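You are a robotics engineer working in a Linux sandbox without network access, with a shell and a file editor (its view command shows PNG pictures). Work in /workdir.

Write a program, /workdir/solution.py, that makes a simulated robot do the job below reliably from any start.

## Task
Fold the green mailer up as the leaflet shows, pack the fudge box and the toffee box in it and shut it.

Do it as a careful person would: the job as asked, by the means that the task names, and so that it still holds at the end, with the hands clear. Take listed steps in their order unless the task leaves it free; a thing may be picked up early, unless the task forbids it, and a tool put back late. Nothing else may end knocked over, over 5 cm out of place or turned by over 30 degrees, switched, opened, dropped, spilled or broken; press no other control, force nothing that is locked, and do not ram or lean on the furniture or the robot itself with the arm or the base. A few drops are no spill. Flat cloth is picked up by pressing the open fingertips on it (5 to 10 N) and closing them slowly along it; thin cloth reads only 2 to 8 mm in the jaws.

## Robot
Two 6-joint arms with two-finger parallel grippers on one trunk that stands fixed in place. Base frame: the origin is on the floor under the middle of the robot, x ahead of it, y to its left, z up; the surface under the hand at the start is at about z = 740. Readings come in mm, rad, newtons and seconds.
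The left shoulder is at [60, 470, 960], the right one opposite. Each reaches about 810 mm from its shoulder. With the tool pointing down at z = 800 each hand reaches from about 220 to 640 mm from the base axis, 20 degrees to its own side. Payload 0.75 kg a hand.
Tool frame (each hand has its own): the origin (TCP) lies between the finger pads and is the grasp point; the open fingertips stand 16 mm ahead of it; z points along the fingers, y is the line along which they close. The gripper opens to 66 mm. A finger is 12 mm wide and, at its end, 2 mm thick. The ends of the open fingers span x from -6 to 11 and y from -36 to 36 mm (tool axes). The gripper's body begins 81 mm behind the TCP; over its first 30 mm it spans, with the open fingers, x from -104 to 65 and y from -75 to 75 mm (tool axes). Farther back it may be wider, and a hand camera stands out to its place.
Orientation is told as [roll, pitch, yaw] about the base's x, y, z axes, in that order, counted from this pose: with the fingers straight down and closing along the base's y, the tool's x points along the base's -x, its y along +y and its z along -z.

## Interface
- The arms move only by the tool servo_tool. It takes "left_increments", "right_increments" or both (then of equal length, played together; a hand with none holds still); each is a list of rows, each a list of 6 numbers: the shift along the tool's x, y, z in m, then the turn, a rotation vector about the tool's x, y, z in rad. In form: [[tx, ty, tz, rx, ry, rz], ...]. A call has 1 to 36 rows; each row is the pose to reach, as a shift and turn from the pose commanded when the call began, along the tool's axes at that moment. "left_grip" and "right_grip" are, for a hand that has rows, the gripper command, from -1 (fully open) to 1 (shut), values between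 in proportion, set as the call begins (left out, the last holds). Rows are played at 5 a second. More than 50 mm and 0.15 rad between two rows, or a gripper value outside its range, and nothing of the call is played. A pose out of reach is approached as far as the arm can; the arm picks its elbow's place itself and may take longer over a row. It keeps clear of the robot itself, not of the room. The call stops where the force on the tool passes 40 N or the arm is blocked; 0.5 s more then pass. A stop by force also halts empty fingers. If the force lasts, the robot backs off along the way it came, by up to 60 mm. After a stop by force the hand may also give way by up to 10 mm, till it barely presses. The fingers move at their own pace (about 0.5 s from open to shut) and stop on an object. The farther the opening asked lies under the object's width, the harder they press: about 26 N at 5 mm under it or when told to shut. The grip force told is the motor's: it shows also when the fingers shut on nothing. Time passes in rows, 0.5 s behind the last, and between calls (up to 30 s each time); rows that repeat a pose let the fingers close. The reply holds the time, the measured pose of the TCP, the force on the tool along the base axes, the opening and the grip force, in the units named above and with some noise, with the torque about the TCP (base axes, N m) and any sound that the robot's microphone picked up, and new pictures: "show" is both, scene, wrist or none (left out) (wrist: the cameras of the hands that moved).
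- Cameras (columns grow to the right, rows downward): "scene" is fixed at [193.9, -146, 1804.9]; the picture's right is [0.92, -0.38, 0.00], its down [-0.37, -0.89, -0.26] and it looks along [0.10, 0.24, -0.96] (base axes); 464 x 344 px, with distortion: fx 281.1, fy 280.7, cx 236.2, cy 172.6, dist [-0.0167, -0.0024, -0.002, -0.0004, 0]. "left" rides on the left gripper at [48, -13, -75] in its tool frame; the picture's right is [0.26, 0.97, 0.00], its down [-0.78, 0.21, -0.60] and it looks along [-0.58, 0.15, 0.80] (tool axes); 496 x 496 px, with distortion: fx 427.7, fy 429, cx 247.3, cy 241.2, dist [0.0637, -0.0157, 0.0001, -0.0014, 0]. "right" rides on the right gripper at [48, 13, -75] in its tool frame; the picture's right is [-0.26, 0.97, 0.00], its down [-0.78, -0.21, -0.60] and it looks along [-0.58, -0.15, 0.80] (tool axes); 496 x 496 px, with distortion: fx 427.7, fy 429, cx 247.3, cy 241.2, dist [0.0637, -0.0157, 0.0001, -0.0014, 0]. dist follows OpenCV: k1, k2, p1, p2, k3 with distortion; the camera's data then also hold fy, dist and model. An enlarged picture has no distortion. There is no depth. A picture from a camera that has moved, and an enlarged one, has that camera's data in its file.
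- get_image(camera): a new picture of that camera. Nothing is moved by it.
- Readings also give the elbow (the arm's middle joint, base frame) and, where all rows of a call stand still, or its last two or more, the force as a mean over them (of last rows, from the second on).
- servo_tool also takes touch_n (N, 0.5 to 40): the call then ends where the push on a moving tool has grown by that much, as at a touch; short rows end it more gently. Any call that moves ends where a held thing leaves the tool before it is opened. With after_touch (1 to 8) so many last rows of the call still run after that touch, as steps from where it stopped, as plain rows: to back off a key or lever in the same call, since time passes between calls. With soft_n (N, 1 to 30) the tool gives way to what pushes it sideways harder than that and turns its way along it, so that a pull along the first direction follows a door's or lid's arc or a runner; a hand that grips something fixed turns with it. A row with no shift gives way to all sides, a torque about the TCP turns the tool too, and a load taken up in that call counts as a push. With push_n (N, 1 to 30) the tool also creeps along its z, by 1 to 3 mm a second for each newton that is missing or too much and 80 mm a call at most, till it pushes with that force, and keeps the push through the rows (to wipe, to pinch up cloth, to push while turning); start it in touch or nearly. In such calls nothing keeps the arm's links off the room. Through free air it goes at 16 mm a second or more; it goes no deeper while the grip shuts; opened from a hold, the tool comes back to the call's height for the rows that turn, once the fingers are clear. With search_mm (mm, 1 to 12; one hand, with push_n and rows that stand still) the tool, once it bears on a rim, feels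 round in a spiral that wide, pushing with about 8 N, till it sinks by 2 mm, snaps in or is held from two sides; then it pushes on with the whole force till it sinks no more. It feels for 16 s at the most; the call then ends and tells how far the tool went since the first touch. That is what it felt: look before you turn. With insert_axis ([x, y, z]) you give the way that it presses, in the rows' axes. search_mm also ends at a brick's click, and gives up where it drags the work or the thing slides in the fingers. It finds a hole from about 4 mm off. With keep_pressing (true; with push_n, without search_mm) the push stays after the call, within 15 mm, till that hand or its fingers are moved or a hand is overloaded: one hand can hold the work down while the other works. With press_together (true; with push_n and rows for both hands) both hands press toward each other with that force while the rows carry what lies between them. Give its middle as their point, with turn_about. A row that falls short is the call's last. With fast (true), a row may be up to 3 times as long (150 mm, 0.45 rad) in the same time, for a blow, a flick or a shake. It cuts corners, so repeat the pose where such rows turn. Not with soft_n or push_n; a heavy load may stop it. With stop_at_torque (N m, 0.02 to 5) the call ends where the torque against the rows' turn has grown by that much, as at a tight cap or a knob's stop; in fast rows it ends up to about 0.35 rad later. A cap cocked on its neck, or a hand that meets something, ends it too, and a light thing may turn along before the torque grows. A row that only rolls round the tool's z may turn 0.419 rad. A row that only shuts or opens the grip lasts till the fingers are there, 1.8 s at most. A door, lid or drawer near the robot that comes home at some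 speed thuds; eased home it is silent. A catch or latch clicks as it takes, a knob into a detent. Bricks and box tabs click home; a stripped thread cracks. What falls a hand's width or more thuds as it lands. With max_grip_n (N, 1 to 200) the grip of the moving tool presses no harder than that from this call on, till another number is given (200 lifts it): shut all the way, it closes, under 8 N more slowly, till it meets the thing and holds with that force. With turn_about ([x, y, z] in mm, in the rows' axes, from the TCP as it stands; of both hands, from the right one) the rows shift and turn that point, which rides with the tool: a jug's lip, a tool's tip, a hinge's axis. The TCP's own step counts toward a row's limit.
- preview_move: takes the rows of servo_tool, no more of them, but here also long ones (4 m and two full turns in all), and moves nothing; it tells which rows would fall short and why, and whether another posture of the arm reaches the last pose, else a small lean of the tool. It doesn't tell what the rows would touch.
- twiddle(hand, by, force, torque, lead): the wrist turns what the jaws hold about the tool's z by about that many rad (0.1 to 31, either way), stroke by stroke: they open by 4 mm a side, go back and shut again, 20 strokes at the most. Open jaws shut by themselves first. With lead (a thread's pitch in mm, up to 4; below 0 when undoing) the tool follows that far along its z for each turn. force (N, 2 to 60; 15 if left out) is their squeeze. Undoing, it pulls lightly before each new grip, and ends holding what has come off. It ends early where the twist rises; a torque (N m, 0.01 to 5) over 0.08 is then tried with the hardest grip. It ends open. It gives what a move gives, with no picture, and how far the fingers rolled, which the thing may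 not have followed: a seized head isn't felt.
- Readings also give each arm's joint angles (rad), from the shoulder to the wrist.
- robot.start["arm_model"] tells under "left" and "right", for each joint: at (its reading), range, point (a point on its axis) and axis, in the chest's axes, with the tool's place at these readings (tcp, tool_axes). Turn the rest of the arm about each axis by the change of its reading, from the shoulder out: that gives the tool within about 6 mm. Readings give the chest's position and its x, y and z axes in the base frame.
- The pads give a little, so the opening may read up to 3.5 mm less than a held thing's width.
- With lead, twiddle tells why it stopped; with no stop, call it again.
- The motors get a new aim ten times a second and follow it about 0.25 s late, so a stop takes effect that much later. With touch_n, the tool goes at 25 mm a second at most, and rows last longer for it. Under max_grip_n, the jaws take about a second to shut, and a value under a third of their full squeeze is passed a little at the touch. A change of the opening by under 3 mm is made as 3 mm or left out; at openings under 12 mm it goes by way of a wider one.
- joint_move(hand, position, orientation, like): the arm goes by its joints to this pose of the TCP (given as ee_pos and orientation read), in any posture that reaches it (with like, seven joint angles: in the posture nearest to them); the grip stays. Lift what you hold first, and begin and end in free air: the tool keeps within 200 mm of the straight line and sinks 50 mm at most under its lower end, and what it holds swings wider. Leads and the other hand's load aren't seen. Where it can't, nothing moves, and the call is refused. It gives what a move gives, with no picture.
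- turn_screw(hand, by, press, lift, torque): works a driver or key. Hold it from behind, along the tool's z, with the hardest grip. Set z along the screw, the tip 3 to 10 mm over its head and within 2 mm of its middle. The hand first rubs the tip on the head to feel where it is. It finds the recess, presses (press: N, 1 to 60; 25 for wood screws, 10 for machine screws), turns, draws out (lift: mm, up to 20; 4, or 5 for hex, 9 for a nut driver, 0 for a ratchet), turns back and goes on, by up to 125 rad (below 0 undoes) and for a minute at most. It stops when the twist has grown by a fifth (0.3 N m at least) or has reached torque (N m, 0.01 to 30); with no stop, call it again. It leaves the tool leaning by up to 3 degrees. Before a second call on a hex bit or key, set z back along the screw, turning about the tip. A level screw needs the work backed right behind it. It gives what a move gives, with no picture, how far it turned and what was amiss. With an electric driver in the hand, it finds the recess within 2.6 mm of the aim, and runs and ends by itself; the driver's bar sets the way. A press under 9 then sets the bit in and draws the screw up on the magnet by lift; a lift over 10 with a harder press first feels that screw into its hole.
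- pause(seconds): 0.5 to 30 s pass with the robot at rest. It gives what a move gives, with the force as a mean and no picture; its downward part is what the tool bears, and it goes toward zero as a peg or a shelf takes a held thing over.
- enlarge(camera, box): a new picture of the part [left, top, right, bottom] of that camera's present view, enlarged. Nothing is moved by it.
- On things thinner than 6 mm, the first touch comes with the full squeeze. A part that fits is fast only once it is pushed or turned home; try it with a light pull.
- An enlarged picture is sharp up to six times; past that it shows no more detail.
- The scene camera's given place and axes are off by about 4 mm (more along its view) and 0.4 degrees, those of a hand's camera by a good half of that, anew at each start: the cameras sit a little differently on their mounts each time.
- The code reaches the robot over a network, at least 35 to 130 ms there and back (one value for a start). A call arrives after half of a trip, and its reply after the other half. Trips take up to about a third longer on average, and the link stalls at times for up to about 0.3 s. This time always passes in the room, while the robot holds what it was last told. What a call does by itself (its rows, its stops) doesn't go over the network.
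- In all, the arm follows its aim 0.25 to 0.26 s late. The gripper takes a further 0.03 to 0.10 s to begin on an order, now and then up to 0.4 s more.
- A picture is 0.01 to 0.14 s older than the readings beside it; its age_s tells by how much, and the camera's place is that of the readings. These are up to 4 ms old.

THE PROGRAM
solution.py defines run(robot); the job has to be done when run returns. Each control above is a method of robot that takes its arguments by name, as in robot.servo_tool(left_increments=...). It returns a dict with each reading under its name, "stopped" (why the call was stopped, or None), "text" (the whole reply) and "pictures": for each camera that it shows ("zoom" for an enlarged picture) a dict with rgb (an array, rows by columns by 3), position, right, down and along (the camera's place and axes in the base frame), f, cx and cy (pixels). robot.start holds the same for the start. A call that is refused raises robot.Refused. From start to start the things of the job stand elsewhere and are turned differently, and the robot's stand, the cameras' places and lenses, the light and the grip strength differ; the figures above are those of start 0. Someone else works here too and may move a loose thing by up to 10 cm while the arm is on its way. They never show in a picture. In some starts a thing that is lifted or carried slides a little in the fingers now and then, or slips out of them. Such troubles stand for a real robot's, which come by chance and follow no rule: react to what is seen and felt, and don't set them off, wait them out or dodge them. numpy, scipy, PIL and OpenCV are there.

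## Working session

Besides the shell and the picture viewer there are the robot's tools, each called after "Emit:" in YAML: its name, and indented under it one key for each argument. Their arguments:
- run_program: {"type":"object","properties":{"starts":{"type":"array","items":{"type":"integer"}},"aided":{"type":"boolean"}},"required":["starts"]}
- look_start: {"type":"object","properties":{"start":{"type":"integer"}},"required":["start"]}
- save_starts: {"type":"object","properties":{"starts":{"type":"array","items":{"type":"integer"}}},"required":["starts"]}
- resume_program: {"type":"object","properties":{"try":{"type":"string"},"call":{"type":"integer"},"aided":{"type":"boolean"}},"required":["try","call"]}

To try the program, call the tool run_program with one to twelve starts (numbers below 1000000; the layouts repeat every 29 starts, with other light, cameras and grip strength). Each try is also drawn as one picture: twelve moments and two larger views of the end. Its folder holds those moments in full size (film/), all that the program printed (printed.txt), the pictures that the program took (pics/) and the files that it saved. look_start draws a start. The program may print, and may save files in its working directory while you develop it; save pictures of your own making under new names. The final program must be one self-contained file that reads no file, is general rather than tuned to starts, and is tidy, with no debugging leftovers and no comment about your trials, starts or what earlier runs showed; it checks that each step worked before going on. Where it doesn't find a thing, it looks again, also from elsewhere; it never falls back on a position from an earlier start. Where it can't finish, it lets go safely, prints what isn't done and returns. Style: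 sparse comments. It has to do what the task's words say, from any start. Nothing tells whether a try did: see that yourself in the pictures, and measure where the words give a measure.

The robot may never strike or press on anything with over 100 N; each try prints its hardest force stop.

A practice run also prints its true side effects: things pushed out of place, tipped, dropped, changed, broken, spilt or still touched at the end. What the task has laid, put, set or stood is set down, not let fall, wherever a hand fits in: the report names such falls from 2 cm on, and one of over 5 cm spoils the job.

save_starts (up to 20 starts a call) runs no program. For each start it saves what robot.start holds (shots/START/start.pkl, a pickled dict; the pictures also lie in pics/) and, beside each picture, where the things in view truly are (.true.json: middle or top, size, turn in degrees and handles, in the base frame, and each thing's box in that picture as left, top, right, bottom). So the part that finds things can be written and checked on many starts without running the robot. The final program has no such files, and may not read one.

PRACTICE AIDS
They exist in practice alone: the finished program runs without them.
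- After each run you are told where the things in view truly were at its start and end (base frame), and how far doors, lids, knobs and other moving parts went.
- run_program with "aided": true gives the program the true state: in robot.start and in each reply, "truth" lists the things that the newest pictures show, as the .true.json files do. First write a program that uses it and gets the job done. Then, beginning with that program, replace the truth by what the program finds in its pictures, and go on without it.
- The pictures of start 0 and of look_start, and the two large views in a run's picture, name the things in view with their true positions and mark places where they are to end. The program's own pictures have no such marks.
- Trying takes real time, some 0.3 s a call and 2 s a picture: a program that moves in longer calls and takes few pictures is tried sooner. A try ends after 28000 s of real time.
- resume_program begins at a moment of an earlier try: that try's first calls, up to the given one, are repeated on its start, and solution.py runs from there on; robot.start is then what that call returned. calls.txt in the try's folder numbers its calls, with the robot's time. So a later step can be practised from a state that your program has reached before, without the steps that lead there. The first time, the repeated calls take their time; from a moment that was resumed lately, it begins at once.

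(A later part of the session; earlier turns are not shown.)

```bash
cd /workdir; cat src/e_hands.py src/g_pack.py
```

```text
MIRROR = np.diag([1.0, -1.0, 1.0, 1.0])
ASIDE = np.array([360.0, 250.0, TABLE + 145])
FLAT_PLACE, WORK_PLACE = on_table(288, 0, 0), on_table(402, 0, 0)
SIDEWAYS = rx(-90) @ DOWN


def hand(yaw, tilt=0, toward=90):
    """A hand that is turned by yaw and whose wrist leans by tilt toward a bearing."""
    return rz(toward) @ ry(tilt) @ rz(yaw - toward) @ DOWN


def finger(gap, which=1):
    return TIP + [0, which * gap / 2, 0]


def behind(T, mm):
    return T @ pose([0, 0, -mm])


def above(T, mm):
    return pose([0, 0, mm]) @ T


def between(x, xs, keys):
    return [np.interp(x, xs, column) for column in zip(*keys)]


def mirror(arm, T):
    return T if arm.side > 0 else MIRROR @ T @ MIRROR


def crease(name, side="left"):
    name = name.replace("_", " ")
    return name if name in PANELS else f"{side} {name}"


def panel(name, **angles):
    return unfold({crease(k): a for k, a in angles.items()})[crease(name)]


def sprung_back(folded, held=False):
    """About where a crease comes to rest after it was folded so far."""
    return max(0, (0.64 if held else 0.55) * (folded - 10))


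class Flap:
    """A flap that a fingertip takes up by its cut edge."""

    def __init__(self, creases, edge, outward, lean=np.eye(3)):
        self.creases, self.lean = creases, lean
        self.edge, self.outward = np.array([*edge, 0.0]), np.array([*outward, 0.0])
        self.bearing = np.degrees(np.arctan2(outward[1], outward[0]))

    def frame(self, a):
        return panel(self.creases[-1], **{name: a / len(self.creases) for name in self.creases})

    def height(self, a):
        return apply(self.frame(a), self.edge)[2]

    def touch(self, a, below=0, off=0, up=0, tilt=8):
        F, tilt = self.frame(a), np.interp(a, [70, 146], [tilt, 26])
        radial = F[:3, :3] @ self.outward
        p = apply(F, self.edge) + radial * off - below * (radial if a > 90 else np.array([0, 0, 1]))
        p[2] = max(p[2], 0) + up
        return at(p, self.lean @ hand(self.bearing - 90, tilt, self.bearing), finger(OPEN))

    def force(self, a, inward, along):
        R = self.frame(a)[:3, :3]
        return R[:, 2] * along - R @ self.outward * inward


class Hands(Sight):
    """Moves in the mailer's frame. Poses are those of the left hand; the right one takes their mirror image."""

    def __init__(self, robot):
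        super().__init__(robot)
        self.holding = {}

    def own(self, arm, T):
        return self.frame @ mirror(arm, T)

    def angle(self, arm, name):
        return self.angles[crease(name, arm.name)]

    def check(self, arm, **expected):
        self.look({crease(name, arm.name): a for name, a in expected.items()})

    def go(self, arm, *poses, **options):
        self.move({arm: [self.own(arm, T) for T in poses]}, **options)

    def swing(self, arm, *poses, **options):
        self.travel({arm: [self.own(arm, T) for T in poses]}, **options)

    def reach(self, arm, *poses, **options):
        """Goes to the poses by way of the arm's own side, where there is room to turn."""
        poses = [self.own(arm, T) for T in poses]
        out = ASIDE * [1, arm.side, 1]
        self.travel({arm: [at(out, arm.goal[:3, :3]), at(out, poses[0][:3, :3])] + poses}, **options)

    def pushing(self, arm, T, force):
        force = self.frame[:3, :3] @ (np.array(force) * [1, arm.side, 1])
        return mirror(arm, inv(self.frame) @ arm.bearing(self.own(arm, T), force))

    def pinch(self, arm, what):
        self.fingers(arm, 0)
        if arm.gap < 0.8:
            raise Setback(f"missed the {what}")

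    def make_sure_unmoved(self):
        before = self.frame
        self.look()
        if norm(self.frame[:3, 3] - before[:3, 3]) > 12 or abs(yaw_of(inv(before) @ self.frame)) > 6:
            raise Setback("the mailer was moved")

    def press_down(self, spots, force):
        """Sets shut fingertips on {arm: pose} and leans on them."""
        self.move({a: [self.own(a, behind(T, 22)), self.own(a, above(T, 6))] for a, T in spots.items()}, gap=0)
        self.move({a: [self.own(a, above(T, -1.5))] for a, T in spots.items()}, step=4, rest=1)
        for _ in range(4):
            heights = {a: a.tip[2] for a in spots}
            self.move({a: [a.bearing(a.pose, [0, 0, -force])] for a in spots}, rest=1)
            if all(a.tip[2] > z - 1.5 for a, z in heights.items()):
                break
        self.holding.update(spots)

    def hold(self, arm, spot, force=16):
        """Holds the mailer down with this hand, unless it does so there already."""
        if np.array_equal(self.holding.get(arm), spot):
            return
        over = behind(spot, (105 - spot[2, 3]) / -spot[2, 2])
        nearby = arm in self.holding and abs(arm.ik(self.own(arm, over))[5] - arm.joints[5]) < 1
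        self.lift_off(arm)
        if nearby:
            self.swing(arm, over)
        else:
            self.reach(arm, over, gap=0)
        self.make_sure_unmoved()
        self.press_down({arm: spot}, force)

    def lift_off(self, *arms):
        arms = [arm for arm in arms if self.holding.pop(arm, None) is not None]
        if arms:
            self.move({a: [a.pose, above(a.pose, 8)] for a in arms}, step=8)
            self.move({a: [behind(a.goal, (TABLE + 125 - a.goal[2, 3]) / -a.goal[2, 2])] for a in arms})

    def stand_aside(self, *arms):
        self.lift_off(*arms)
        view = at(ASIDE, hand(-95, 15))
        self.travel({a: [at(ASIDE * [1, a.side, 1], a.goal[:3, :3]), mirror(a, view)] for a in arms})

    def let_go(self):
        """Frees both hands from wherever they are."""
        holding, self.holding = self.holding, {}
        for arm in sorted(self.arms, key=lambda a: a in holding):
            for back in (15, 45):
                try:
                    self.move({arm: [arm.pose]}, gap=0 if arm in holding else arm.gap + 14, rest=2, max_grip_n=200)
                    self.move({arm: [behind(arm.pose, back)]}, step=10)
                except Setback:
                    continue
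            self.move({arm: [above(arm.goal, max(0, TABLE + 150 - arm.goal[2, 3]))]}, step=20)
        self.stand_aside(*self.arms)

    def take_up(self, arm, flap, least):
        """Bends a flap that lies on the table until it stands by so many degrees."""
        def standing():
            return sum(self.angle(arm, name) for name in flap.creases)

        for attempt in range(5):
            if standing() < least:
                self.lift_edge(arm, flap, max(0, standing()), 12 + 2 * attempt)
                self.check(arm, **{name: 18 / len(flap.creases) for name in flap.creases})
        if standing() < least:
            raise Setback(f"the {flap.creases[-1]} flap stays flat")

    def lift_edge(self, arm, flap, start, margin, upto=70):
        """Slides a fingertip along the table until the flap's edge stops it, and lifts that by friction."""
        def touch(off=0, up=0):
            return flap.touch(start, 99, off, up, 5)

        def felt():
            return apply(mirror(arm, inv(self.frame) @ arm.pose), finger(OPEN)) - apply(touch(), finger(OPEN))

        def lifting(a):
            force = flap.force(a, np.interp(a, [20, 50], [9, 4]), min(2, (a - start) / 6))
            return self.pushing(arm, pose(edge) @ flap.touch(a, flap.height(start), 0, 0, 5), force)

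        self.go(arm, touch(margin + 4, 20 + flap.height(start)), touch(margin, 8), gap=OPEN)
        self.go(arm, touch(margin), self.pushing(arm, touch(margin, -2), [0, 0, -2]), step=4, rest=1)
        table = felt()[2]
        self.go(arm, *[self.pushing(arm, touch(off, table - 1), -2.5 * flap.outward - [0, 0, 3])
                       for off in np.linspace(margin - 2, -3, 6)], step=4, rest=1)
        edge = felt()
        for _ in range(3):
            self.go(arm, self.pushing(arm, pose(edge) @ touch(0, -0.5), -8 * flap.outward - [0, 0, 2]), rest=1)
            last, edge = edge, felt()
            if (last - edge) @ flap.outward < 1.2:
                break
        self.go(arm, *map(lifting, start + np.arange(0, 10, 3)), step=4)
        self.go(arm, *map(lifting, np.linspace(start + 14, upto, 9)), step=7)
        self.go(arm, pose(flap.outward * 12) @ flap.touch(upto), flap.touch(sprung_back(upto), 0, 25, 25), step=15)

    def pry(self, arm, flap, start, upto, along, wait=0):
        """Folds a flap that stands off the table further over, with a finger under its edge."""
        def push(a):
            drive = along * min(1, (a - start) / 12) * (1 + max(0, a - 60) / 90)
            return self.pushing(arm, flap.touch(a, 8), flap.force(a, np.interp(a, [110, 150], [4, 0]), drive))

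        self.go(arm, flap.touch(start, 8, 14, 20), flap.touch(start, 8, 9, 7), gap=OPEN)
        self.go(arm, flap.touch(start, 8, 6), flap.touch(start, 8, -0.5), step=3)
        self.go(arm, *map(push, np.linspace(start + 10, upto, int((upto - start) / 8))), step=7)
        if wait:
            self.wait(wait)
        way_back = [flap.touch(a, 8) for a in np.arange(upto - 12, 70, -15)] if upto > 100 else []
        last = 68 if way_back else upto
        self.go(arm, *way_back, pose(flap.outward * 12) @ flap.touch(last, 8),
                pose(flap.outward * 10) @ flap.touch(min(last, sprung_back(upto, wait)), 0, 15, 25), step=15)


ON_SIDE_WALL = at([5, 103.5, 71], hand(0, 40))
PARKING_X, PARKING_Y, CLEAR_Y = 385.0, 450.0, 385.0


class Packing(Folding):
    def pick(self, name, off_centre=0):
        """Takes a sweets box by its long sides. Returns the arm."""
        box = self.find_box(name)
        for _ in range(4):
            arm = self.left if box[1, 3] > self.frame[1, 3] else self.right
            grasps = [box @ at([0, 0, 7], hand(yaw), TIP - [off_centre, 0, 0]) for yaw in (0, 180)]
            grasp = min(grasps, key=lambda T: abs(arm.ik(T)[5]))
            self.travel({arm: [above(grasp, 130), above(grasp, 50)]}, gap=OPEN)
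            seen, box = box, self.find_box(name, arm)
            if norm(box[:3, 3] - seen[:3, 3]) < 12 and abs(wrap(yaw_of(inv(seen) @ box), 180)) < 10:
                break
            self.move({arm: [above(grasp, 130)]})
        else:
            raise Setback(f"the {name} box keeps moving")
        box = box @ pose([0, 0, 0], rz(180 * round(yaw_of(inv(box) @ seen) / 180)))
        grasp = box @ inv(seen) @ grasp
        self.move({arm: [above(grasp, 28)]})
        self.settle(arm)
        self.move({arm: [grasp]}, step=10)
        self.move({arm: [grasp]}, gap=0, rest=5, max_grip_n=12)
        self.still_held(arm, name)
        return arm

    def still_held(self, arm, name):
        if abs(arm.gap + 1 - BOXES[name][1]) > 4:
            raise Setback(f"the {name} box is not in the fingers")

    def park(self, name):
        """Sets a sweets box aside if it lies where the mailer is to be folded."""
        box = self.find_box(name)
        length, width, _ = BOXES[name]
        if abs(box[1, 3]) - np.abs(box[1, :2]) @ [length / 2, width / 2] > CLEAR_Y:
            return
        arm = self.pick(name)
        held = arm.goal
        place = at([PARKING_X, arm.side * max(PARKING_Y, abs(box[1, 3])), TABLE + 6], hand(0))
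        self.move({arm: [above(held, 12)]}, step=6)
        self.move({arm: [blend(above(held, 12), above(place, 12), s) for s in (0.5, 1)]}, step=20)
        self.move({arm: [place]}, step=6)
        self.fingers(arm, OPEN, max_grip_n=200)
        self.move({arm: [above(place, 120)]})

    def bring(self, name, off_centre=0):
        self.stand_aside(*self.arms)
        arm = self.pick(name, off_centre)
        self.move({arm: [above(arm.goal, 15)]}, step=8)
        self.swing(arm, at([-30, 230, 25], hand(-90)))
        self.still_held(arm, name)
        self.make_sure_unmoved()
        self.go(arm, at([-40, 210, 100], hand(-90)))
        return arm

    def pack_back(self, name):
        """Leans the first box, so that the hand stays clear of the lid, and sets it by the back wall."""
        def edge(u, z):
            return at([u, 32, z], hand(-90, 18, 180), TIP + [0, -BOXES[name][1] / 2, 7])

        arm = self.bring(name)
        self.go(arm, edge(-40, 95), edge(-20, 85), edge(0, 50), edge(10, 22), step=20)
        self.go(arm, edge(12, 1.5), step=6, rest=1)
        self.still_held(arm, name)
        self.go(arm, edge(10, 2.5), gap=BOXES[name][1] + 9, rest=2, max_grip_n=200)
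        self.go(arm, edge(0, 30), step=10)
        self.go(arm, edge(-20, 90), edge(-45, 110))
        self.make_sure_packed(name, arm)

    def pack_front(self, name):
        def middle(u, z):
            return at([u, 33, z], hand(-90, 3, 0))

        arm = self.bring(name, 8)
        self.go(arm, middle(-40, 100), middle(-30, 90), middle(-24, 45), step=20)
        self.go(arm, middle(-21, 28), middle(-16, 9), step=5, rest=1)
        self.still_held(arm, name)
        self.go(arm, middle(-14, 9), gap=BOXES[name][1] + 7, rest=2, max_grip_n=200)
        self.go(arm, middle(-16, 36), step=10)
        self.go(arm, middle(-40, 115))
        self.make_sure_packed(name, arm)

    def make_sure_packed(self, name, arm):
        self.look()
        self.find_box(name, arm)

    def lower_lid(self, arm):
        """Pushes the lid forward until its wings are in the box."""
        def push(a, force=1):
            r, turn, lean = between(a, [-21, 0, 15, 35, 62], [
                (14, -50, 30), (28, -46, 36), (32, -38, 42), (34, -20, 44), (34, 7, 44)])
            T = at(apply(panel("lid", back=90.5, lid=a), [TUCK_U - r, 58, 0]),
                   ry(-turn) @ rx(lean - 90) @ rz(-90) @ DOWN, finger(OPEN))
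            normal, down = np.interp(a, [-21, 0], [1, 3.5]), np.interp(a, [-21, 0, 40], [0, 2, 0])
            return self.pushing(arm, T, force * np.array([-normal * cos(a), 0, -normal * sin(a) - down]))

        start = self.angles["lid"]
        self.reach(arm, behind(push(start, 0), 90), gap=OPEN)
        self.go(arm, push(start, 0) @ pose([0, 4, -15]))
        self.go(arm, push(start, 0) @ pose([0, 4, 0]), step=5)
        self.go(arm, *[push(a) for a in np.linspace(start, 62, 15)[1:]], step=8, turn=5)
        self.go(arm, *[push(a, 0) for a in (55, 45, 35, 28)], step=10, turn=5)
        self.go(arm, behind(push(28, 0), 90))
        self.look({"lid": 35, "tuck": self.angles["tuck"]})

    def tuck_in(self, arm):
        """With one finger on the lid and one on the tuck flap, steers the flap behind the front wall."""
        on_tuck, on_lid = 38, 48

        def span(tuck):
            return np.sqrt(on_tuck**2 + on_lid**2 + 2 * on_tuck * on_lid * cos(tuck))

        def press(lid, turn, gap):
            return at(apply(panel("lid", back=90.5, lid=lid), [TUCK_U - on_lid, 50, 0]),
                      ry(-turn) @ rx(-48) @ rz(90) @ DOWN, finger(gap, -1))

        def astride(lid, tuck):
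            return press(lid, lid - 90 + np.degrees(np.arcsin(on_tuck * sin(tuck) / span(tuck))), span(tuck))

        def push(lid, tuck):
            bend, close = 5 * min(1, (tuck - tuck_0) / 30), 5 * min(1, (lid - lid_0) / 12)
            a = lid + tuck - 90
            return self.pushing(arm, astride(lid, tuck),
                                [bend * sin(a) - close * cos(lid), 0, -bend * cos(a) - close * sin(lid)])

        lid_0, tuck_0 = self.angles["lid"], min(self.angles["tuck"], 90)
        self.reach(arm, behind(astride(lid_0, tuck_0), 80), gap=OPEN)
        self.go(arm, behind(astride(lid_0, tuck_0), 15))
        self.go(arm, astride(lid_0, tuck_0), step=5)
        stages = np.array([(lid_0, tuck_0), (min(lid_0 + 6, 50), 98), (54, 116), (62, 118), (69, 118)])
        for a, b in zip(stages, stages[1:]):
            self.go(arm, *[push(*(a + (b - a) * s / 3)) for s in (1, 2, 3)], gap=span(b[1]), step=6, turn=4)
        self.go(arm, self.pushing(arm, press(70, 8, span(118)), [-2, 0, -6]), step=6, turn=5)
        for lid, turn in ((73, 3), (81, 0), (90, 0), (92, 0)):
            self.go(arm, self.pushing(arm, press(lid, turn, OPEN), [0, 0, -9]), gap=OPEN, step=6, turn=5)
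        self.go(arm, press(90, 0, OPEN), above(press(90, 0, OPEN), 90), step=8)
        self.look({"lid": 90, "tuck": 90})

    def shut(self):
        arm = self.left
        self.hold(self.right, ON_SIDE_WALL, 13)
        if self.angles["lid"] < 25:
            self.lower_lid(arm)
        self.tuck_in(arm)
        if self.angles["lid"] < 84:
            raise Setback("the lid is not shut")
        self.stand_aside(*self.arms)

    def prepare(self):
        self.calibrate()
        for name in BOXES:
            self.park(name)
        self.stand_aside(*self.arms)
        self.look()
        self.slide_to(FLAT_PLACE)
        self.calibrate()

    def steps(self):
        left, right = self.arms
        return [
            ("laying out the work", self.prepare),
            ("the back wall", self.back_wall),
            ("the front wall", self.front_wall),
            ("the left back ear", lambda: self.back_ear(left)),
            ("the left front ear", lambda: self.front_ear(left)),
            ("the right back ear", lambda: self.back_ear(right)),
            ("the right front ear", lambda: self.front_ear(right)),
            ("setting the back wall upright", self.right_back_wall),
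            ("the right side wall", lambda: self.side_wall(right)),
            ("leaning the lid back", self.lid_back),
            ("the left side wall", lambda: self.side_wall(left)),
            ("the tuck flap", self.tuck),
            ("the left wing", lambda: self.wing(left)),
            ("the right wing", lambda: self.wing(right)),
            ("packing the toffee box", lambda: self.pack_back("toffee")),
            ("packing the fudge box", lambda: self.pack_front("fudge")),
            ("shutting the lid", self.shut),
        ]
```

```bash
cd /workdir; cat src/f_fold.py
```

```text
ON_LID = at([205, 60, CARD], hand(-30, 20, 110))
ON_BASE = at([-6, 44, CARD], hand(90, 13, 140))
BESIDE_WING = at([-10, 30, CARD], hand(90, 6, 140))
BESIDE_EARS = at([-3, 49, CARD], hand(-185, 15, 123))
ON_FRONT_WALL = at([-77, 43, CARD], hand(-88, 25, 155))
NEAR_FRONT = at([-16, 54, CARD], hand(-178, 22, 95))
NEAR_BACK = at([32, 75, CARD], hand(-180, 17, 186))


def astride(v, z, tilt, gap=OPEN, which=-1):
    """A hand across the left side wall, placed by its inner fingertip."""
    return at([-28, v, z], hand(0, tilt) @ ry(-12), finger(gap, which))


def outside(z, gap, tilt=0, v=109.8):
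    return astride(v, z, tilt, gap, 1)


class Folding(Hands):
    def __init__(self, robot):
        super().__init__(robot)
        self.tabs_home = {arm: 0 for arm in self.arms}

    def lies_at(self, place, slack=1.0):
        off = inv(place) @ self.frame
        return np.all(np.abs([*off[:2, 3], yaw_of(off)]) < slack * np.array([12, 14, 4.5]))

    def slide_to(self, place):
        """Slides the mailer, while its side flaps lie flat, to where both arms can work on it."""
        for _ in range(7):
            if self.lies_at(place):
                return
            off, yaw = inv(place) @ self.frame, yaw_of(self.frame)
            upright = {a: rz(-yaw * a.side) @ hand(-165, 12, 45) for a in self.arms}
            if norm(off[:2, 3]) > 45:
                arm = self.left if off[1, 3] > 0 else self.right
                spots = {arm: at([40, 50, CARD], upright[arm])}
                way = [on_table(place[0, 3], self.frame[1, 3], yaw), on_table(*place[:2, 3], yaw)]
            else:
                spots = {a: at([52, 160, CARD], upright[a]) for a in self.arms}
                way = [place]
            self.stand_aside(*self.arms)
            self.travel({a: [self.own(a, above(T, 80))] for a, T in spots.items()}, gap=0)
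            self.make_sure_unmoved()
            self.press_down(spots, 12)
            self.drag(way, 12)
            self.stand_aside(*spots)
            self.look()
        raise Setback("the mailer does not slide into place")

    def drag(self, way, force):
        spots = {a: (apply(inv(self.frame), a.tip), a.pose[:3, :3]) for a in self.holding}

        def stretch(arm):
            tip, R = spots[arm]
            ahead = (apply(self.frame, tip) - arm.tip) * [1, 1, 0]
            pull = force * (0.55 * ahead / max(norm(ahead), 4) - [0, 0, 1])
            return [arm.bearing(at(arm.tip + s * ahead, R), pull) for s in (0.1, 1)]

        for end in way + way[-1:] * 2:
            for row in divided({0: self.frame}, {0: end}, 40, 10):
                self.frame = row[0]
                self.move({a: stretch(a) for a in spots}, step=12, rest=1)

    def carry(self, arm, place):
        """Moves the mailer by the part that this hand grips."""
        for _ in range(3):
            self.look()
            if self.lies_at(place, 0.6):
                return
            there = place @ inv(self.frame) @ arm.goal
            self.move({arm: [above(arm.goal, 9), above(there, 9), there]}, step=8, turn=3, rest=1)
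            self.frame = place

    def back_wall(self):
        """Takes up a wing of the lid and, holding that, turns the lid and the back wall over."""
        arm, holder = self.left, self.right
        wing = Flap(["wing"], (212, 156.4), (0, 1))

        def grasp(wall, e, lag=0):
            return panel("wing", back=wall + lag, lid=-2 * lag, wing=e) @ at(
                [215, WING_V + 30, CARD / 2], rz(-18) @ SIDEWAYS @ rz(180))

        if self.angles["back"] < 12:
            self.slide_to(FLAT_PLACE)
            if self.angle(arm, "wing") < 20:
                self.hold(holder, ON_LID, 18)
                self.reach(arm, wing.touch(0, 0, 25, 50), gap=OPEN)
                self.take_up(arm, wing, 20)
        spot = [-46, 75, CARD]
        first, last = at(spot, hand(-70, 19, 20)), at(spot, hand(-70, 36, 178))
        self.hold(holder, first if self.frame[0, 3] < 350 else last, 12)
        wall, e = self.angles["back"], max(self.angle(arm, "wing"), 40 - self.angles["back"])
        self.swing(arm, at([212, 210, 100 + wall], hand(90, 20)), behind(grasp(wall, e), 55), gap=40)
        self.settle(arm)
        self.go(arm, grasp(wall, e))
        self.pinch(arm, "wing")
        self.go(arm, *[grasp(a, e * max(0, 1 - (a - wall) / 50)) for a in np.linspace(wall, 65, 12)], step=20)
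        self.look({"back": 62, "left wing": 0})
        start, paths = self.frame, {arm: [], holder: []}
        for s in np.linspace(0, 1, 9)[1:]:
            self.frame = blend(start, WORK_PLACE @ pose([28, 0, 0], rz(2)), s)
            paths[arm].append(self.own(arm, grasp(65, 0)))
            paths[holder].append(self.own(holder, self.pushing(
                holder, blend(self.holding[holder], last, s * s), [5 * (s < 1), 0, -10])))
        self.move(paths, step=20)
        self.look()
        self.go(arm, *[grasp(a, 0) for a in range(73, 123, 7)], step=20)
        del self.holding[holder]
        self.move({holder: [holder.pose, behind(holder.pose, 15)]})
        self.go(holder, at([-80, 135, 48], last[:3, :3]), at([-90, 230, 70], hand(-60, 20, 150)))
        over = [grasp(a, *between(a, [100, 125, 156], [(0, 0), (0, 8), (-14, 14)])) for a in np.linspace(96, 157, 9)]
        self.go(arm, *over[4:], step=20)
        self.wait(14)
        self.go(arm, *over[::-1], step=20)
        self.look({"back": 92, "lid": 3, "left back ear": -4, "right back ear": -4})
        if self.angles["front"] < 8:
            self.tip_forward(arm, grasp(92, 0, 4))
        self.carry(arm, WORK_PLACE)
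        self.fingers(arm, 43)
        self.go(arm, behind(over[0], 60))
        self.look({"back": 86})
        if self.angles["back"] < 76:
            raise Setback("the back wall does not stand")

    def tip_forward(self, arm, grasp):
        """Breaks in the front crease by tipping the base up while the front wall is held flat."""
        def tipped(*angles):
            self.go(arm, *[inv(panel("front", front=a)) @ grasp for a in angles], step=20)

        self.hold(self.other(arm), ON_FRONT_WALL, 17)
        tipped(8, 16, 24, 32, 38, 43, 36, 28, 20)
        self.lift_off(self.other(arm))
        tipped(13, 6, 0)
        self.stand_aside(self.other(arm))
        self.angles["front"] = 15

    def front_wall(self):
        arm, holder = self.left, self.right
        wall = Flap(["front"], (-135.3, 26), (-1, 0), rx(-12))
        self.reach(arm, at([-120, 120, 110], hand(90, 10, 180)), wall.touch(0, 0, 15, 90), gap=OPEN)
        if self.angles["front"] < 35:
            self.hold(holder, NEAR_FRONT)
            self.take_up(arm, wall, 10)
            self.pry(arm, wall, max(4, self.angles["front"] - 4), 90, 4)
            self.check(arm, front=43)
            if self.angles["front"] < 25:
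                raise Setback("the front wall stays flat")
        self.hold(holder, NEAR_BACK)
        for upto in (142, 147):
            self.pry(arm, wall, self.angles["front"] - 4, upto, 4, wait=14)
            self.look({"front": 86, "left front ear": -4, "right front ear": -4})
            if self.angles["front"] > 82:
                break
        self.go(arm, at([-120, 120, 110], hand(90, 10, 180)))
        if self.angles["front"] < 76:
            raise Setback("the front wall does not stand")

    def back_ear(self, arm):
        self.stand_aside(arm)
        self.hold(self.other(arm), BESIDE_EARS)
        wall = self.angles["back"]
        leans = [(-103, 58, 73), (-114, 54, 76), (-102, 51, 83), (-55, 24, 132), (-62, 25, 160)]

        def push(a, r=53, up=0):
            p = apply(panel("back ear", back=wall, back_ear=a), [BACK_U + 25, EAR_V + r, -5])
            return at(p + [0, 0, up], hand(*between(a, [0, 35, 65, 100, 147], leans)))

        start = min(self.angle(arm, "back ear"), 0) - 22
        self.swing(arm, push(start, 120, 70), gap=0)
        self.go(arm, push(start, 85, 15), push(start))
        self.go(arm, *[push(a) for a in np.linspace(start + 12, 146, 14)], step=12)
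        self.wait(10)
        self.go(arm, *[push(a) for a in (131, 119, 107, 95)], at([0, 135, 45], hand(-70, 28, 120)),
                at([-10, 180, 120], hand(-70, 20, 120)), step=20)
        self.check(arm, back_ear=86, back=wall - 5)
        if self.angle(arm, "back ear") < 70:
            raise Setback("a back ear is not folded")

    def front_ear(self, arm):
        self.hold(self.other(arm), BESIDE_EARS)
        wall, start = self.angles["front"], self.angle(arm, "front ear")

        def grasp(a, wall=wall):
            ear = panel("front ear", front=wall, front_ear=a)
            R = panel("front ear", front=85, front_ear=a)[:3, :3] @ [[0, 0, 1], [-1, 0, 0], [0, -1, 0]] @ ry(-6)
            return at(apply(ear, [FRONT_U - 43, EAR_V + 45, CARD / 2]), R)

        self.swing(arm, behind(grasp(start), 70), gap=36)
        self.go(arm, grasp(start))
        self.pinch(arm, "front ear")
        self.go(arm, *[grasp(a) for a in np.linspace(start, 148, 13)[1:]], step=12)
        self.wait(10)
        self.go(arm, grasp(130), grasp(110), grasp(90))
        self.go(arm, grasp(90, 93), self.pushing(arm, grasp(90, 93), [2, 0, -5]), step=5, rest=2)
        self.go(arm, grasp(90, 91), step=5)
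        self.fingers(arm, 20)
        self.go(arm, behind(grasp(90, 91), 70))
        self.check(arm, front_ear=86, front=87)
        if self.angle(arm, "front ear") < 70:
            raise Setback("a front ear is not folded")

    def right_back_wall(self):
        """Folding the back ears makes the back wall lean out. This sets it upright by one of them."""
        arm, wall, ear = self.right, self.angles["back"], self.angles["right back ear"]

        def grasp(a):
            p = apply(panel("back ear", back=a, back_ear=ear), [BACK_U + 44, EAR_V + 40, CARD / 2])
            return at(p, hand(-180, 16 + a - wall, 180))

        if wall > 82:
            return
        self.hold(self.left, BESIDE_EARS)
        self.swing(arm, behind(grasp(wall), 60), gap=33)
        self.go(arm, grasp(wall))
        self.pinch(arm, "back ear")
        self.go(arm, grasp((wall + 93) / 2), grasp(93), self.pushing(arm, grasp(93), [-2, 0, -6]), step=5, rest=2)
        self.go(arm, grasp(91), step=5)
        self.fingers(arm, 20)
        self.go(arm, behind(grasp(91), 60))
        self.look({"back": 86})
        if self.angles["back"] < 79:
            raise Setback("the back wall leans out")

    def lid_back(self):
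        """Bends the lid backward, out of the hands' way."""
        arm = self.left

        def push(a, off=0):
            return at(apply(panel("lid", back=88, lid=a), [LID_U + 95, 45, CARD + off]), hand(0, 45, 150))

        self.stand_aside(arm)
        self.hold(self.right, ON_BASE)
        self.reach(arm, at([-20, 120, 150], hand(0, 20, 150)), push(5, 25), gap=0)
        self.go(arm, *[push(a) for a in (5, -10, -25, -40, -52, -60)], step=12)
        self.go(arm, push(-35), push(0), at([-20, 120, 150], hand(0, 20, 150)))
        self.look({"back": 87, "lid": -23})
        if self.angles["lid"] > -15:
            raise Setback("the lid does not lean back")

    def curl_side(self, arm):
        """Breaks in the creases of a side flap, so that it stands curled toward the box."""
        edge = Flap(["top", "inner"], (-12, 250.5), (0, 1), ry(-8))

        def scoop(v, z, gap=OPEN):
            return at([-38, v, z], hand(0, 50) @ ry(-10), finger(gap))

        def under(a, r, gap=OPEN):
            return scoop(TOP_V + r * cos(a) + 1.3 * sin(a), 1.3 + r * sin(a) - 1.3 * cos(a), gap)

        def grasp(outer, curl):
            return panel("inner", outer=outer, top=curl - 15, inner=15) @ at(
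                [-38, INNER_V + 46, CARD / 2], SIDEWAYS @ ry(-10))

        self.reach(arm, edge.touch(0, 0, 15, 80), gap=OPEN)
        self.take_up(arm, edge, 9)
        self.go(arm, scoop(278, 35), scoop(262, 12))
        self.go(arm, scoop(256, 3.5), scoop(241, 3.5), step=4)
        self.go(arm, under(8, 64), under(20, 65), under(32, 63), under(38, 52), step=7)
        self.go(arm, under(38, 52, 33), gap=33, step=8)
        self.go(arm, grasp(10, 28), gap=0, step=8, rest=2)
        if arm.gap < 0.8:
            raise Setback("missed the side flap")
        for outer, curl, force in ((12, 45, 8), (14, 62, 8), (16, 82, 6), (18, 108, 3)):
            self.go(arm, self.pushing(arm, grasp(outer, curl), [0, -force * cos(outer), -force * sin(outer)]),
                    step=8, turn=5)
        self.go(arm, grasp(30, 95), grasp(45, 82), grasp(58, 70), step=12)
        self.go(arm, grasp(45, 68), grasp(30, 66), step=15)
        self.fingers(arm, 33)
        self.go(arm, behind(grasp(30, 66), 54))
        self.check(arm, outer=27, top=45, inner=15)

    def side_wall(self, arm):
        """Rolls a side flap over the ears and presses its tabs into the slots."""
        self.stand_aside(arm)
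        self.hold(self.other(arm), ON_BASE)
        if self.angle(arm, "outer") < 15 or self.angle(arm, "top") < 25:
            self.curl_side(arm)
        if self.angle(arm, "outer") < 75:
            self.swing(arm, astride(215, 130, 45), astride(205, 88, 52), gap=OPEN)
            self.go(arm, astride(150, 92, 50), astride(117, 92, 45), astride(104, 81, 40), astride(101, 71, 35),
                    step=10, turn=4)
            self.wait(10)
            self.go(arm, astride(99, 82, 33), astride(76, 82, 26), astride(50, 80, 18), astride(46, 67, 11),
                    step=10, turn=4)
        else:
            self.reach(arm, outside(130, OPEN, v=115), gap=OPEN)
        self.go(arm, outside(55, OPEN, v=111.8), step=10, turn=4)
        self.lock_side(arm)
        self.check(arm, outer=90, top=82, inner=98)
        if self.tabs_home[arm] < 2 or self.angle(arm, "outer") < 82:
            raise Setback("a side wall is not locked")

    def lock_side(self, arm):
        """Pinches the inner wall against the outer one and rocks the hand until both tabs have clicked."""
        def count():
            self.tabs_home[arm] += self.clicks
            self.clicks = 0
            return self.tabs_home[arm]

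        self.clicks = 0
        for gap, z, then in ((66, 46, 57), (57, 35, 47), (47, 26, 37), (37, 19, 30), (30, 13, 24)):
            self.go(arm, outside(z, then), gap=gap, step=5)
        self.go(arm, outside(11, 14), gap=0, rest=3)
        for rock in (10, 12, 15, 15):
            if count() < 2:
                tilt = rock if arm.gap > 10 else -rock
                self.go(arm, outside(11, arm.gap, tilt), outside(11, 9, tilt), outside(11, 9), turn=4, rest=1)
        self.go(arm, astride(105, 14, 0, 0), astride(105, 85, 0, 0), gap=30)
        self.go(arm, astride(102.5, 80, 0, 0), gap=0, rest=1)
        top = astride(102.5, 72, 0, 0)
        self.go(arm, top, step=4)
        self.go(arm, self.pushing(arm, top, [0, 0, -12]), step=5, rest=2)
        self.go(arm, top, astride(125, 110, 0, 0))
        count()

    def tuck(self):
        arm = self.left
        self.stand_aside(arm)
        self.hold(self.right, ON_BASE)
        wall, lid, start = (self.angles[name] for name in ("back", "lid", "tuck"))

        def grasp(a):
            return panel("tuck", back=wall, lid=lid, tuck=a) @ at(
                [TUCK_U + 35, 72, CARD / 2], rz(-30) @ SIDEWAYS @ rz(180))

        self.swing(arm, at([20, 230, 190], hand(100, 40)), behind(grasp(start), 70), gap=43)
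        self.go(arm, grasp(start), step=15)
        self.pinch(arm, "tuck flap")
        self.go(arm, *[grasp(a) for a in np.linspace(start, 132, 13)[1:]], step=15)
        self.wait(10)
        self.go(arm, *[grasp(a) for a in (118, 105, 91, 78)], step=15)
        self.fingers(arm, 33)
        self.go(arm, behind(grasp(78), 70))
        self.check(arm, tuck=77, lid=lid)
        if self.angles["tuck"] < 60:
            raise Setback("the tuck flap is not bent")

    def wing(self, arm):
        """Pushes a wing over with one finger and squeezes it against the lid with both."""
        if arm is self.right:
            self.stand_aside(arm)
        self.hold(self.other(arm), BESIDE_WING)
        wall, lid, R = self.angles["back"], self.angles["lid"], rz(-25) @ SIDEWAYS
        F = panel("lid", back=wall, lid=lid)

        def touch(a, r=48, give=0):
            p = [LID_U + 54, WING_V + r * cos(a) + 1.3 * sin(a), 1.3 + r * sin(a) - 1.3 * cos(a)]
            return panel("lid", back=wall, lid=lid + give) @ at(p, R, finger(OPEN, -1))

        def push(a):
            force = F[:3, :3] @ [0, -sin(a), cos(a)] * np.interp(a, [-10, 15], [0, 5])
            return self.pushing(arm, touch(a, give=np.interp(a, [-10, 20, 60, 90, 120], [0, 10, 10, 5, 0])), force)

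        self.swing(arm, touch(-15, 120), gap=OPEN)
        self.go(arm, touch(-20, 75), touch(-20), step=15)
        self.go(arm, *[push(a) for a in np.linspace(-10, 125, 16)], step=10)
        for gap in (40, 21):
            self.go(arm, F @ at([LID_U + 54, WING_V - 40, -1], R, finger(gap)), gap=gap, step=8, rest=1)
        self.wait(10)
        self.go(arm, touch(130), gap=OPEN, step=8)
        self.go(arm, touch(110), touch(90), touch(70), touch(50, 70), touch(20, 120), step=15)
        self.check(arm, wing=88, lid=lid)
        if self.angle(arm, "wing") < 75:
            raise Setback("a wing is not bent")
```

```bash
cd /workdir; cat exp/stub.py exp/aid0.py exp/aid1.py mk2.sh lg3.sh; cat vis/common.py vis/boxdata.py; ls vis
```

```text
exec_flat=1
HALF=[(327.3,0),(327.3,72),(325.8,79.7),(321.4,86.1),(315,90.5),(307.3,92),(265.1,92),(265.1,97.5),(257.9,97.5),(236.9,156.4),(192.5,156.4),(177.8,147),(163.6,136.4),(153,126.7),(144.5,116.6),(139.4,106.7),(137.4,97.5),(135,97.5),(135,105.3),(133,105.3),(130.6,142),(117.2,166.9),(73.2,166.9),(69.6,163.4),(69.6,105.3),(67.3,105.3),(67.8,112),(67.8,177.6),(63.7,177.6),(60.7,250.5),(-60.7,250.5),(-63.7,177.6),(-67.8,177.6),(-67.8,112),(-67.3,105.3),(-69.6,105.3),(-69.6,163.4),(-73.2,166.9),(-117.2,166.9),(-130.6,142),(-133,105.3),(-135.3,105.3),(-135.3,11),(-127.5,7.8),(-124.3,0)]
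def blank_sdf(k=2):
    m=np.zeros((700*k,700*k),np.uint8)
    def fill(P,c): cv2.fillPoly(m,[np.round(((np.array(P)+[250,350])[:,::-1]*k)*16).astype(np.int32)],c,shift=4)
    fill(HALF+[(u,-v) for u,v in HALF[::-1]],1)
    for a in (1,-1):
        for b in (1,-1): fill([(21.4*a,99.4*b),(48.4*a,99.4*b),(48.4*a,103.6*b),(21.4*a,103.6*b)],0)
    d=cv2.distanceTransform(1-m,cv2.DIST_L2,0)-cv2.distanceTransform(m,cv2.DIST_L2,0)
    return (d-0.5*np.sign(d)+0.5)/k
def rays(p,uv):
    uv=np.asarray(uv,float).reshape(-1,2)
    K=np.array([[p['f'],0,p['cx']],[0,p.get('fy',p['f']),p['cy']],[0,0,1]])
    xy=cv2.undistortPoints(uv[:,None],K,np.asarray(p.get('dist',np.zeros(5)),float))[:,0]
    return np.c_[xy,np.ones(len(xy))]
def camT(p):
    U,_,V=np.linalg.svd(np.stack([p['right'],p['down'],p['along']],1)); return pose(p['position'],U@V)
from scipy.ndimage import map_coordinates
from scipy.optimize import least_squares
SDF=blank_sdf()
def edge_rays(p,most=500):
    im=cv2.GaussianBlur(p['rgb'],(0,0),0.8).astype(float); s=im.sum(2)+20
    g=(im[...,1]-im[...,0])/s; G=(g>0.04).astype(np.uint8)
    wood=((im[...,0]-im[...,2])/s>0.05)&(g<0)
    e=(G>0)&(cv2.erode(G,np.ones((3,3)))==0)&(cv2.dilate(wood.astype(np.uint8),np.ones((5,5)))>0)
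    y,x=np.nonzero(e); k=max(1,len(x)//most)
    return rays(p,np.c_[x,y][::k]) if len(x) else []
def flat_res(C,r,sc):
    d=r@C[:3,:3].T; P=C[:3,3]+d*((2.2-C[2,3])/d[:,2])[:,None]
    f=map_coordinates(SDF,[(P[:,0]+250)*2,(P[:,1]+350)*2],order=1,mode='nearest')+0.3
    return np.sign(f)*np.sqrt(np.log1p((f/sc)**2))*sc

class Sight(Motion):
    def __init__(self,robot):
        super().__init__(robot); self.angles={n:0. for n in PANELS if n!='base'}; self.frame=on_table(290,0,0); self.scene=robot.start.get('pictures',{}).get('scene'); self.seen=False
    def zoom(self,P,margin=50):
        p=self.scene; q=apply(inv(camT(p)),P); xy=q[:,:2]/q[:,2:]*p['f']+[p['cx'],p['cy']]; m=margin*p['f']/q[:,2].mean()
        lo=np.maximum(xy.min(0)-m,0); hi=np.minimum(xy.max(0)+m,p['rgb'].shape[1::-1])
        return self.robot.enlarge(camera='scene',box=[int(x) for x in (*lo,*hi)])['pictures']['zoom']
    def look(self,expected={}):
        n0=TAP.n; self.angles.update(expected); pics={}
        if not self.seen:
            pics['scene']=self.robot.get_image(camera='scene')['pictures']['scene']; M,_=true_state(TAP.T); self.frame=M; self.seen=True
        Fr=unfold(self.angles); pics['zoom']=self.zoom(np.vstack([apply(self.frame@Fr[n],np.c_[p[3],np.zeros(len(p[3]))]) for n,p in PANELS.items()]))
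        for a in self.arms: pics[a.name]=self.robot.get_image(camera=a.name)['pictures'][a.name]
        M,A=true_state(record(self,'look',pics,n0,expected=dict(expected)))
        if M is not None: self.frame=M
        self.angles.update(A); log('  ',fmt(M,A))
    def find_box(self,name,arm=None):
        n0=TAP.n; pics={}
        if arm is None: pics['scene']=self.robot.get_image(camera='scene')['pictures']['scene']
        else: pics[arm.name]=self.robot.get_image(camera=arm.name)['pictures'][arm.name]
        x=TAP.T.get(name+' box')
        if x: pics['zoom']=self.zoom(np.array([x['centre']],float),130)
        record(self,'box',pics,n0,box=name); x=TAP.T[name+' box']; log('  ',name,x['centre'],x['yaw'],x.get('tilt'),'fresh' if x['n']>n0 else 'OLD',f1(apply(inv(self.frame),x['centre'])[:2]))
        return on_table(*x['centre'][:2],x['yaw'])
    def calibrate(self):
        self.look(); V=[]; M=self.frame; C=on_table(np.clip(M[0,3],285,310),np.clip(M[1,3],-50,50),0)
        for p,R in (([0,150,110],DOWN),([90,200,90],rz(50)@DOWN),([20,170,100],rx(-40)@DOWN),([120,140,120],rz(-60)@rx(-10)@DOWN),([-20,190,100],rz(15)@rx(-35)@ry(20)@DOWN),([160,130,130],ry(-15)@DOWN)):
            n0=TAP.n; self.move({a:[C@mirror(a,pose(p,R))] for a in self.arms},step=40,turn=8,rest=1,show='wrist',gap=OPEN); record(self,'cal',self.reply['pictures'],n0)
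            for i,a in enumerate(self.arms):
                pic=self.reply['pictures'][a.name]; V.append((i,a.joints,inv(a.reading)@camT(pic),edge_rays(pic,250)))
        self.look()
        if norm(M[:3,3]-self.frame[:3,3])>3: log('MOVED during calibration'); return self.calibrate()
        sig=np.r_[10,10,3,[1,1,1,2,2,4,2,2,2,.3,.3,.3]*2]
        def res(z,sc):
            I=inv(M@pose([z[0],z[1],0],rz(z[2]))); out=[z/sig*sc*.7]
            for i,q,X,e in V:
                y=z[3+12*i:15+12*i]
                if len(e): out.append(flat_res(I@self.arms[i].fk(q+np.radians(y[:6]))@X@pose(y[6:9],rot(np.radians(y[9:]))),e,sc))
            return np.concatenate(out)
        z=np.zeros(27)
        for sc in (15,6,2,1): o=least_squares(res,z,args=(sc,),max_nfev=25,x_scale=sig); z=o.x
        log('cal',f1(z[:3]),f1(z[3:9]),f1(z[15:21]),round(np.median(np.abs(o.fun)),2))
        for i,a in enumerate(self.arms):
            y=z[3+12*i:15+12*i]; q=a.ik(a.goal)-a.offsets; a.offsets=np.radians(y[:6]); a.mount=pose(y[6:9],rot(np.radians(y[9:]))); a.goal=a.fk(q+a.offsets)

import pickle, time
def f1(a): return np.round(np.asarray(a,float),1).tolist()
class Tap:
    def __init__(s,r): s._r=r; s.n=0; s.start=r.start; s.Refused=r.Refused; s.out=open('log.txt','w'); s.T={}; s.F=[0,0]
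    def __getattr__(s,k):
        f=getattr(s._r,k)
        def g(**a):
            r=f(**a); s.n+=1
            x=[l for l in r['text'].split('\n') if not l.startswith(('t:','left_','right_','chest','left joints','right joints','stops so far'))]
            if any(x) and k not in('get_image','enlarge'): log(f'>>',' / '.join(x)[:160])
            if r.get('pictures'):
                t=r.get('truth') or []; t=t['things'] if isinstance(t,dict) else t
                for y in t: y['n']=s.n; s.T[y['name'].replace('green mailer','').strip()]=y
            if 'left_force' in r: s.F=[max(a,norm(r[h+'_force'])) for a,h in zip(getattr(s,'F',[0,0]),('left','right'))]
            if k in('servo_tool','pause') and JOB: trace(s,k,a,r)
            return r
        return g
JOB=None; WATCH=()
def trace(s,k,a,r):
    import sys; f=sys._getframe(2); w=[]
    while f and f.f_code.co_name not in('run_','run'):
        if f.f_code.co_name not in('play','recover','move','go','swing','travel','<lambda>','<listcomp>'): w.append(f'{f.f_code.co_name}:{f.f_lineno-f.f_code.co_firstlineno}')
        f=f.f_back
    I=inv(JOB.frame); x=[]
    for arm in JOB.arms:
        if arm.name+'_increments' in a or arm in JOB.holding:
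            arm.read(r); x.append(f"{arm.name[0]} {np.round(apply(I@arm.pose,TIP)).astype(int).tolist()} F{np.round(arm.force).astype(int).tolist()} g{arm.gap:.1f}".replace(', ',','))
    t=''
    if getattr(JOB,'at',-1) in WATCH and not {'reach','stand_aside','lift_off'}&{y.split(':')[0] for y in w}:
        n0=s.n
        for c in ['scene']+[h for h in('left','right') if h+'_increments' in a]: s.get_image(camera=c)
        t=fmt(*true_state({n:y for n,y in s.T.items() if y['n']>n0}))
    with open('trace.txt','a') as o: print(f'#{s.n}',getattr(JOB,'at',''),'<'.join(w[:2]),*x,t,file=o)
def log(*a): print(f'#{TAP.n}',*a,file=TAP.out,flush=True)
def tap(r):
    global TAP; TAP=Tap(r); return TAP
NAMES={'front':'front wall','back':'back wall','lid':'lid','tuck':'tuck flap'}
REF={'front wall':(-66.5,0),'back wall':(66.5,0)}
for s_,n_ in ((1,'left'),(-1,'right')):
    REF[n_+' outer wall']=(0,108.3*s_)
    for k_,v_ in (('front ear',)*2,('back ear',)*2,('outer','outer wall'),('top','wall top'),('inner','inner wall'),('wing','lid wing')): NAMES[n_+' '+k_]=n_+' '+v_
def true_state(T):
    A={k:T[v]['now'] for k,v in NAMES.items() if v in T}; m=T.get(''); M=None
    if m: M=on_table(*m['centre'][:2],m['yaw']+90)
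    P=np.array([REF[n] for n in REF if n in T]+([(0,0)] if m else [])); Q=np.array([T[n]['pivot'][:2] for n in REF if n in T]+([m['centre'][:2]] if m else []))
    if len(P)>=3:
        a,c=P-P.mean(0),Q-Q.mean(0); y=np.degrees(np.arctan2((a[:,0]*c[:,1]-a[:,1]*c[:,0]).sum(),(a*c).sum())); M=on_table(*(Q.mean(0)-rz(y)[:2,:2]@P.mean(0)),y)
    return M,A
def fmt(M,A):
    def a(n): return '%d'%round(A[n]) if n in A else '-'
    return (f'({M[0,3]:.0f},{M[1,3]:.0f},{yaw_of(M):.1f})' if M is not None else '()')+f" F{a('front')} B{a('back')} l{a('lid')} t{a('tuck')}"+''.join(f" |e{a(d+' front ear')},{a(d+' back ear')} s{a(d+' outer')},{a(d+' top')},{a(d+' inner')} w{a(d+' wing')}" for d in ('left','right'))
def peek(tag,arm,*names,pt=None):
    n0=TAP.n; TAP.get_image(camera=arm.name); M,A=true_state({n:y for n,y in TAP.T.items() if y['n']>n0})
    if any(crease(n,arm.name) not in A for n in names): TAP.get_image(camera='scene'); M,A=true_state({n:y for n,y in TAP.T.items() if y['n']>n0})
    log(tag,f1(apply(mirror(arm,inv(JOB.frame)@arm.pose),TIP if pt is None else pt)),np.round(arm.force).astype(int).tolist(),*[A.get(crease(n,arm.name)) for n in names])
def begin(robot):
    global JOB
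    JOB=job=Packing(tap(robot)); job.at=0
    if STATE: resume(job)
    return job
def pack_pic(p): return dict({k:v for k,v in p.items() if k!='rgb'},png=cv2.imencode('.png',p['rgb'])[1])
def record(b,kind,pics,n0,**k):
    T={n:x for n,x in TAP.T.items() if x['n']>n0}
    arms={a.name:dict(joints=a.joints,reading=a.reading,offsets=a.offsets,mount=a.mount,gap=a.gap,holding=a in getattr(b,'holding',{})) for a in b.arms}
    with open('looks.pkl','ab') as f: pickle.dump(dict(n=TAP.n,kind=kind,step=getattr(b,'step_name',''),frame=b.frame,angles=dict(b.angles),pics={c:pack_pic(p) for c,p in pics.items()},arms=arms,truth=T,**k),f)
    return T
def mark(b,tag=''):
    st={k:v for k,v in b.__dict__.items() if k not in('robot','reply','left','right','arms','holding','tabs_home')}
    with open('states.pkl','ab') as f: pickle.dump(dict(n=TAP.n,st=st,arms=[a.__dict__ for a in b.arms],holding={a.name:T for a,T in b.holding.items()}),f)
    log('MARK',tag,'t',round(b.reply['t']),'Fmax',np.round(getattr(TAP,'F',[0,0])).tolist()); TAP.F=[0,0]
def resume(b):
    s=pickle.loads(STATE); b.__dict__.update(s['st']); TAP.n=s['n']
    for a,d in zip(b.arms,s['arms']): a.__dict__.update(d)
    b.holding={getattr(b,n):T for n,T in s['holding'].items()}
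STATE=None

def run(robot):
    try: run_(robot)
    except Exception:
        import traceback; log('CRASH',traceback.format_exc()); print('crash')
def run_(robot):
    global JOB
    JOB=job=Packing(tap(robot)); job.at=0
    if STATE: resume(job)
    steps=job.steps()
    for i in range(job.at,min(len(steps),LAST+1)):
        name,step=steps[i]; job.at=i; job.step_name=name; mark(job,f'{i} {name}')
        for attempt in range(TRIES):
            try: step(); break
            except Setback as why:
                log('SETBACK',name,'|',why,[(f1(apply(inv(job.frame)@a.pose,TIP)),np.round(a.force).tolist(),a.gap) for a in job.arms]); job.look()
                try: job.let_go()
                except Setback as why: log('LETGO',why)
                job.look()
        else: print('gave up at',name); return
    job.at=i+1; mark(job,'end'); job.look(); print('done')
LAST=99; TRIES=2
#!/bin/bash
# mk2.sh SIGHTFILE "python tail" [run call]
cd /workdir; cat src/a_*.py src/b_*.py src/c_*.py exp/aid0.py $1 src/e_*.py src/f_*.py src/g_*.py exp/aid1.py > solution.py; echo -e "$2" >> solution.py
if [ -n "$3" ]; then python3 - $3 $4 >> solution.py <<'P'
import sys,pickle,glob
f=open(glob.glob(f'runs/{sys.argv[1]}*/states.pkl')[0],'rb'); n=int(sys.argv[2]); best=None
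try:
    while 1:
        s=pickle.load(f)
        if s['n']==n: best=s
except EOFError: pass
assert best
print('STATE=',repr(pickle.dumps(best)))
P
fi
python3 -c "exec(open('solution.py').read())"
#!/bin/bash
# lg3.sh RUN [start] [from MARK index] [width]
for d in /workdir/runs/$1_start${2:-*}; do echo "== $d"; awk -v m="MARK ${3:-0} " 'index($0,m){p=1} p' $d/log.txt | cut -c1-${4:-170}; done
import sys,glob,pickle,time
for f in sorted(glob.glob('/workdir/src/[abc]_*.py')): exec(open(f).read())
exec(open('/workdir/vis/data.py').read())
_s=open('/workdir/exp/aid0.py').read(); exec(_s[_s.index('NAMES='):_s.index('def peek')])
def f1(a): return np.round(np.asarray(a,float),1).tolist()
def sheet(ims,cols,name='/workdir/pics/z.png',size=None):
    if size: ims=[cv2.resize(i,None,fx=min(size[0]/i.shape[1],size[1]/i.shape[0]),fy=min(size[0]/i.shape[1],size[1]/i.shape[0]),interpolation=cv2.INTER_AREA) for i in ims]
    h=max(i.shape[0] for i in ims); w=max(i.shape[1] for i in ims); rows=-(-len(ims)//cols)
    S=np.zeros((rows*h,cols*w,3),np.uint8)
    for k,i in enumerate(ims): S[k//cols*h:k//cols*h+i.shape[0],k%cols*w:k%cols*w+i.shape[1]]=i
    cv2.imwrite(name,S[...,::-1])
exec(open('/workdir/src/d_see.py').read())
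def overlay(v,panels,k=2,txt=''):
    im=cv2.resize(np.uint8(v.rgb.clip(0,255)),None,fx=k,fy=k,interpolation=cv2.INTER_CUBIC)
    P=lambda q:tuple(np.int32(np.rint((np.array(q)+.5)*k-.5)).tolist())
    for q in v.edges: cv2.circle(im,P(q),1,(255,255,0),-1)
    idx,loc,pts,out,pl=v.rim(inv(v.place)@panels)
    for q,o in zip(v.pixels(pts),out): cv2.line(im,P(q),P(q+1.5*o),(255,0,255),1)
    cv2.putText(im,txt,(4,16),0,.5,(255,255,255),1)
    return im
__name__='x'
exec(open('/workdir/vis/replay.py').read())
import io,contextlib
D=[]
for run in('068_start0','068_start15','068_start2','068_start18','063_start9'):
    with contextlib.redirect_stdout(io.StringIO()): job=replay(run,(),True,8)
    for r in looks(run):
        if r['kind']=='box' and r['box']+' box' in r['truth']:
            n=r['box']; x=r['truth'][n+' box']; load(job,r)
            arms=[a for a in job.arms if a.name in r['pics']]
            v=job.hand_view(arms[0],1) if arms else job.scene_view(np.zeros((1,3))+[300,0,740],50); g=job.gains[arms[0].name if arms else 'scene']
            D.append((run,n,arms[0].name if arms else 'scene',{k:w for k,w in v.__dict__.items() if k!='arm'},g,x))
pickle.dump(D,open('/tmp/boxdata.pkl','wb'))
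all.sh
boxdata.py
common.py
data.py
replay.py
```

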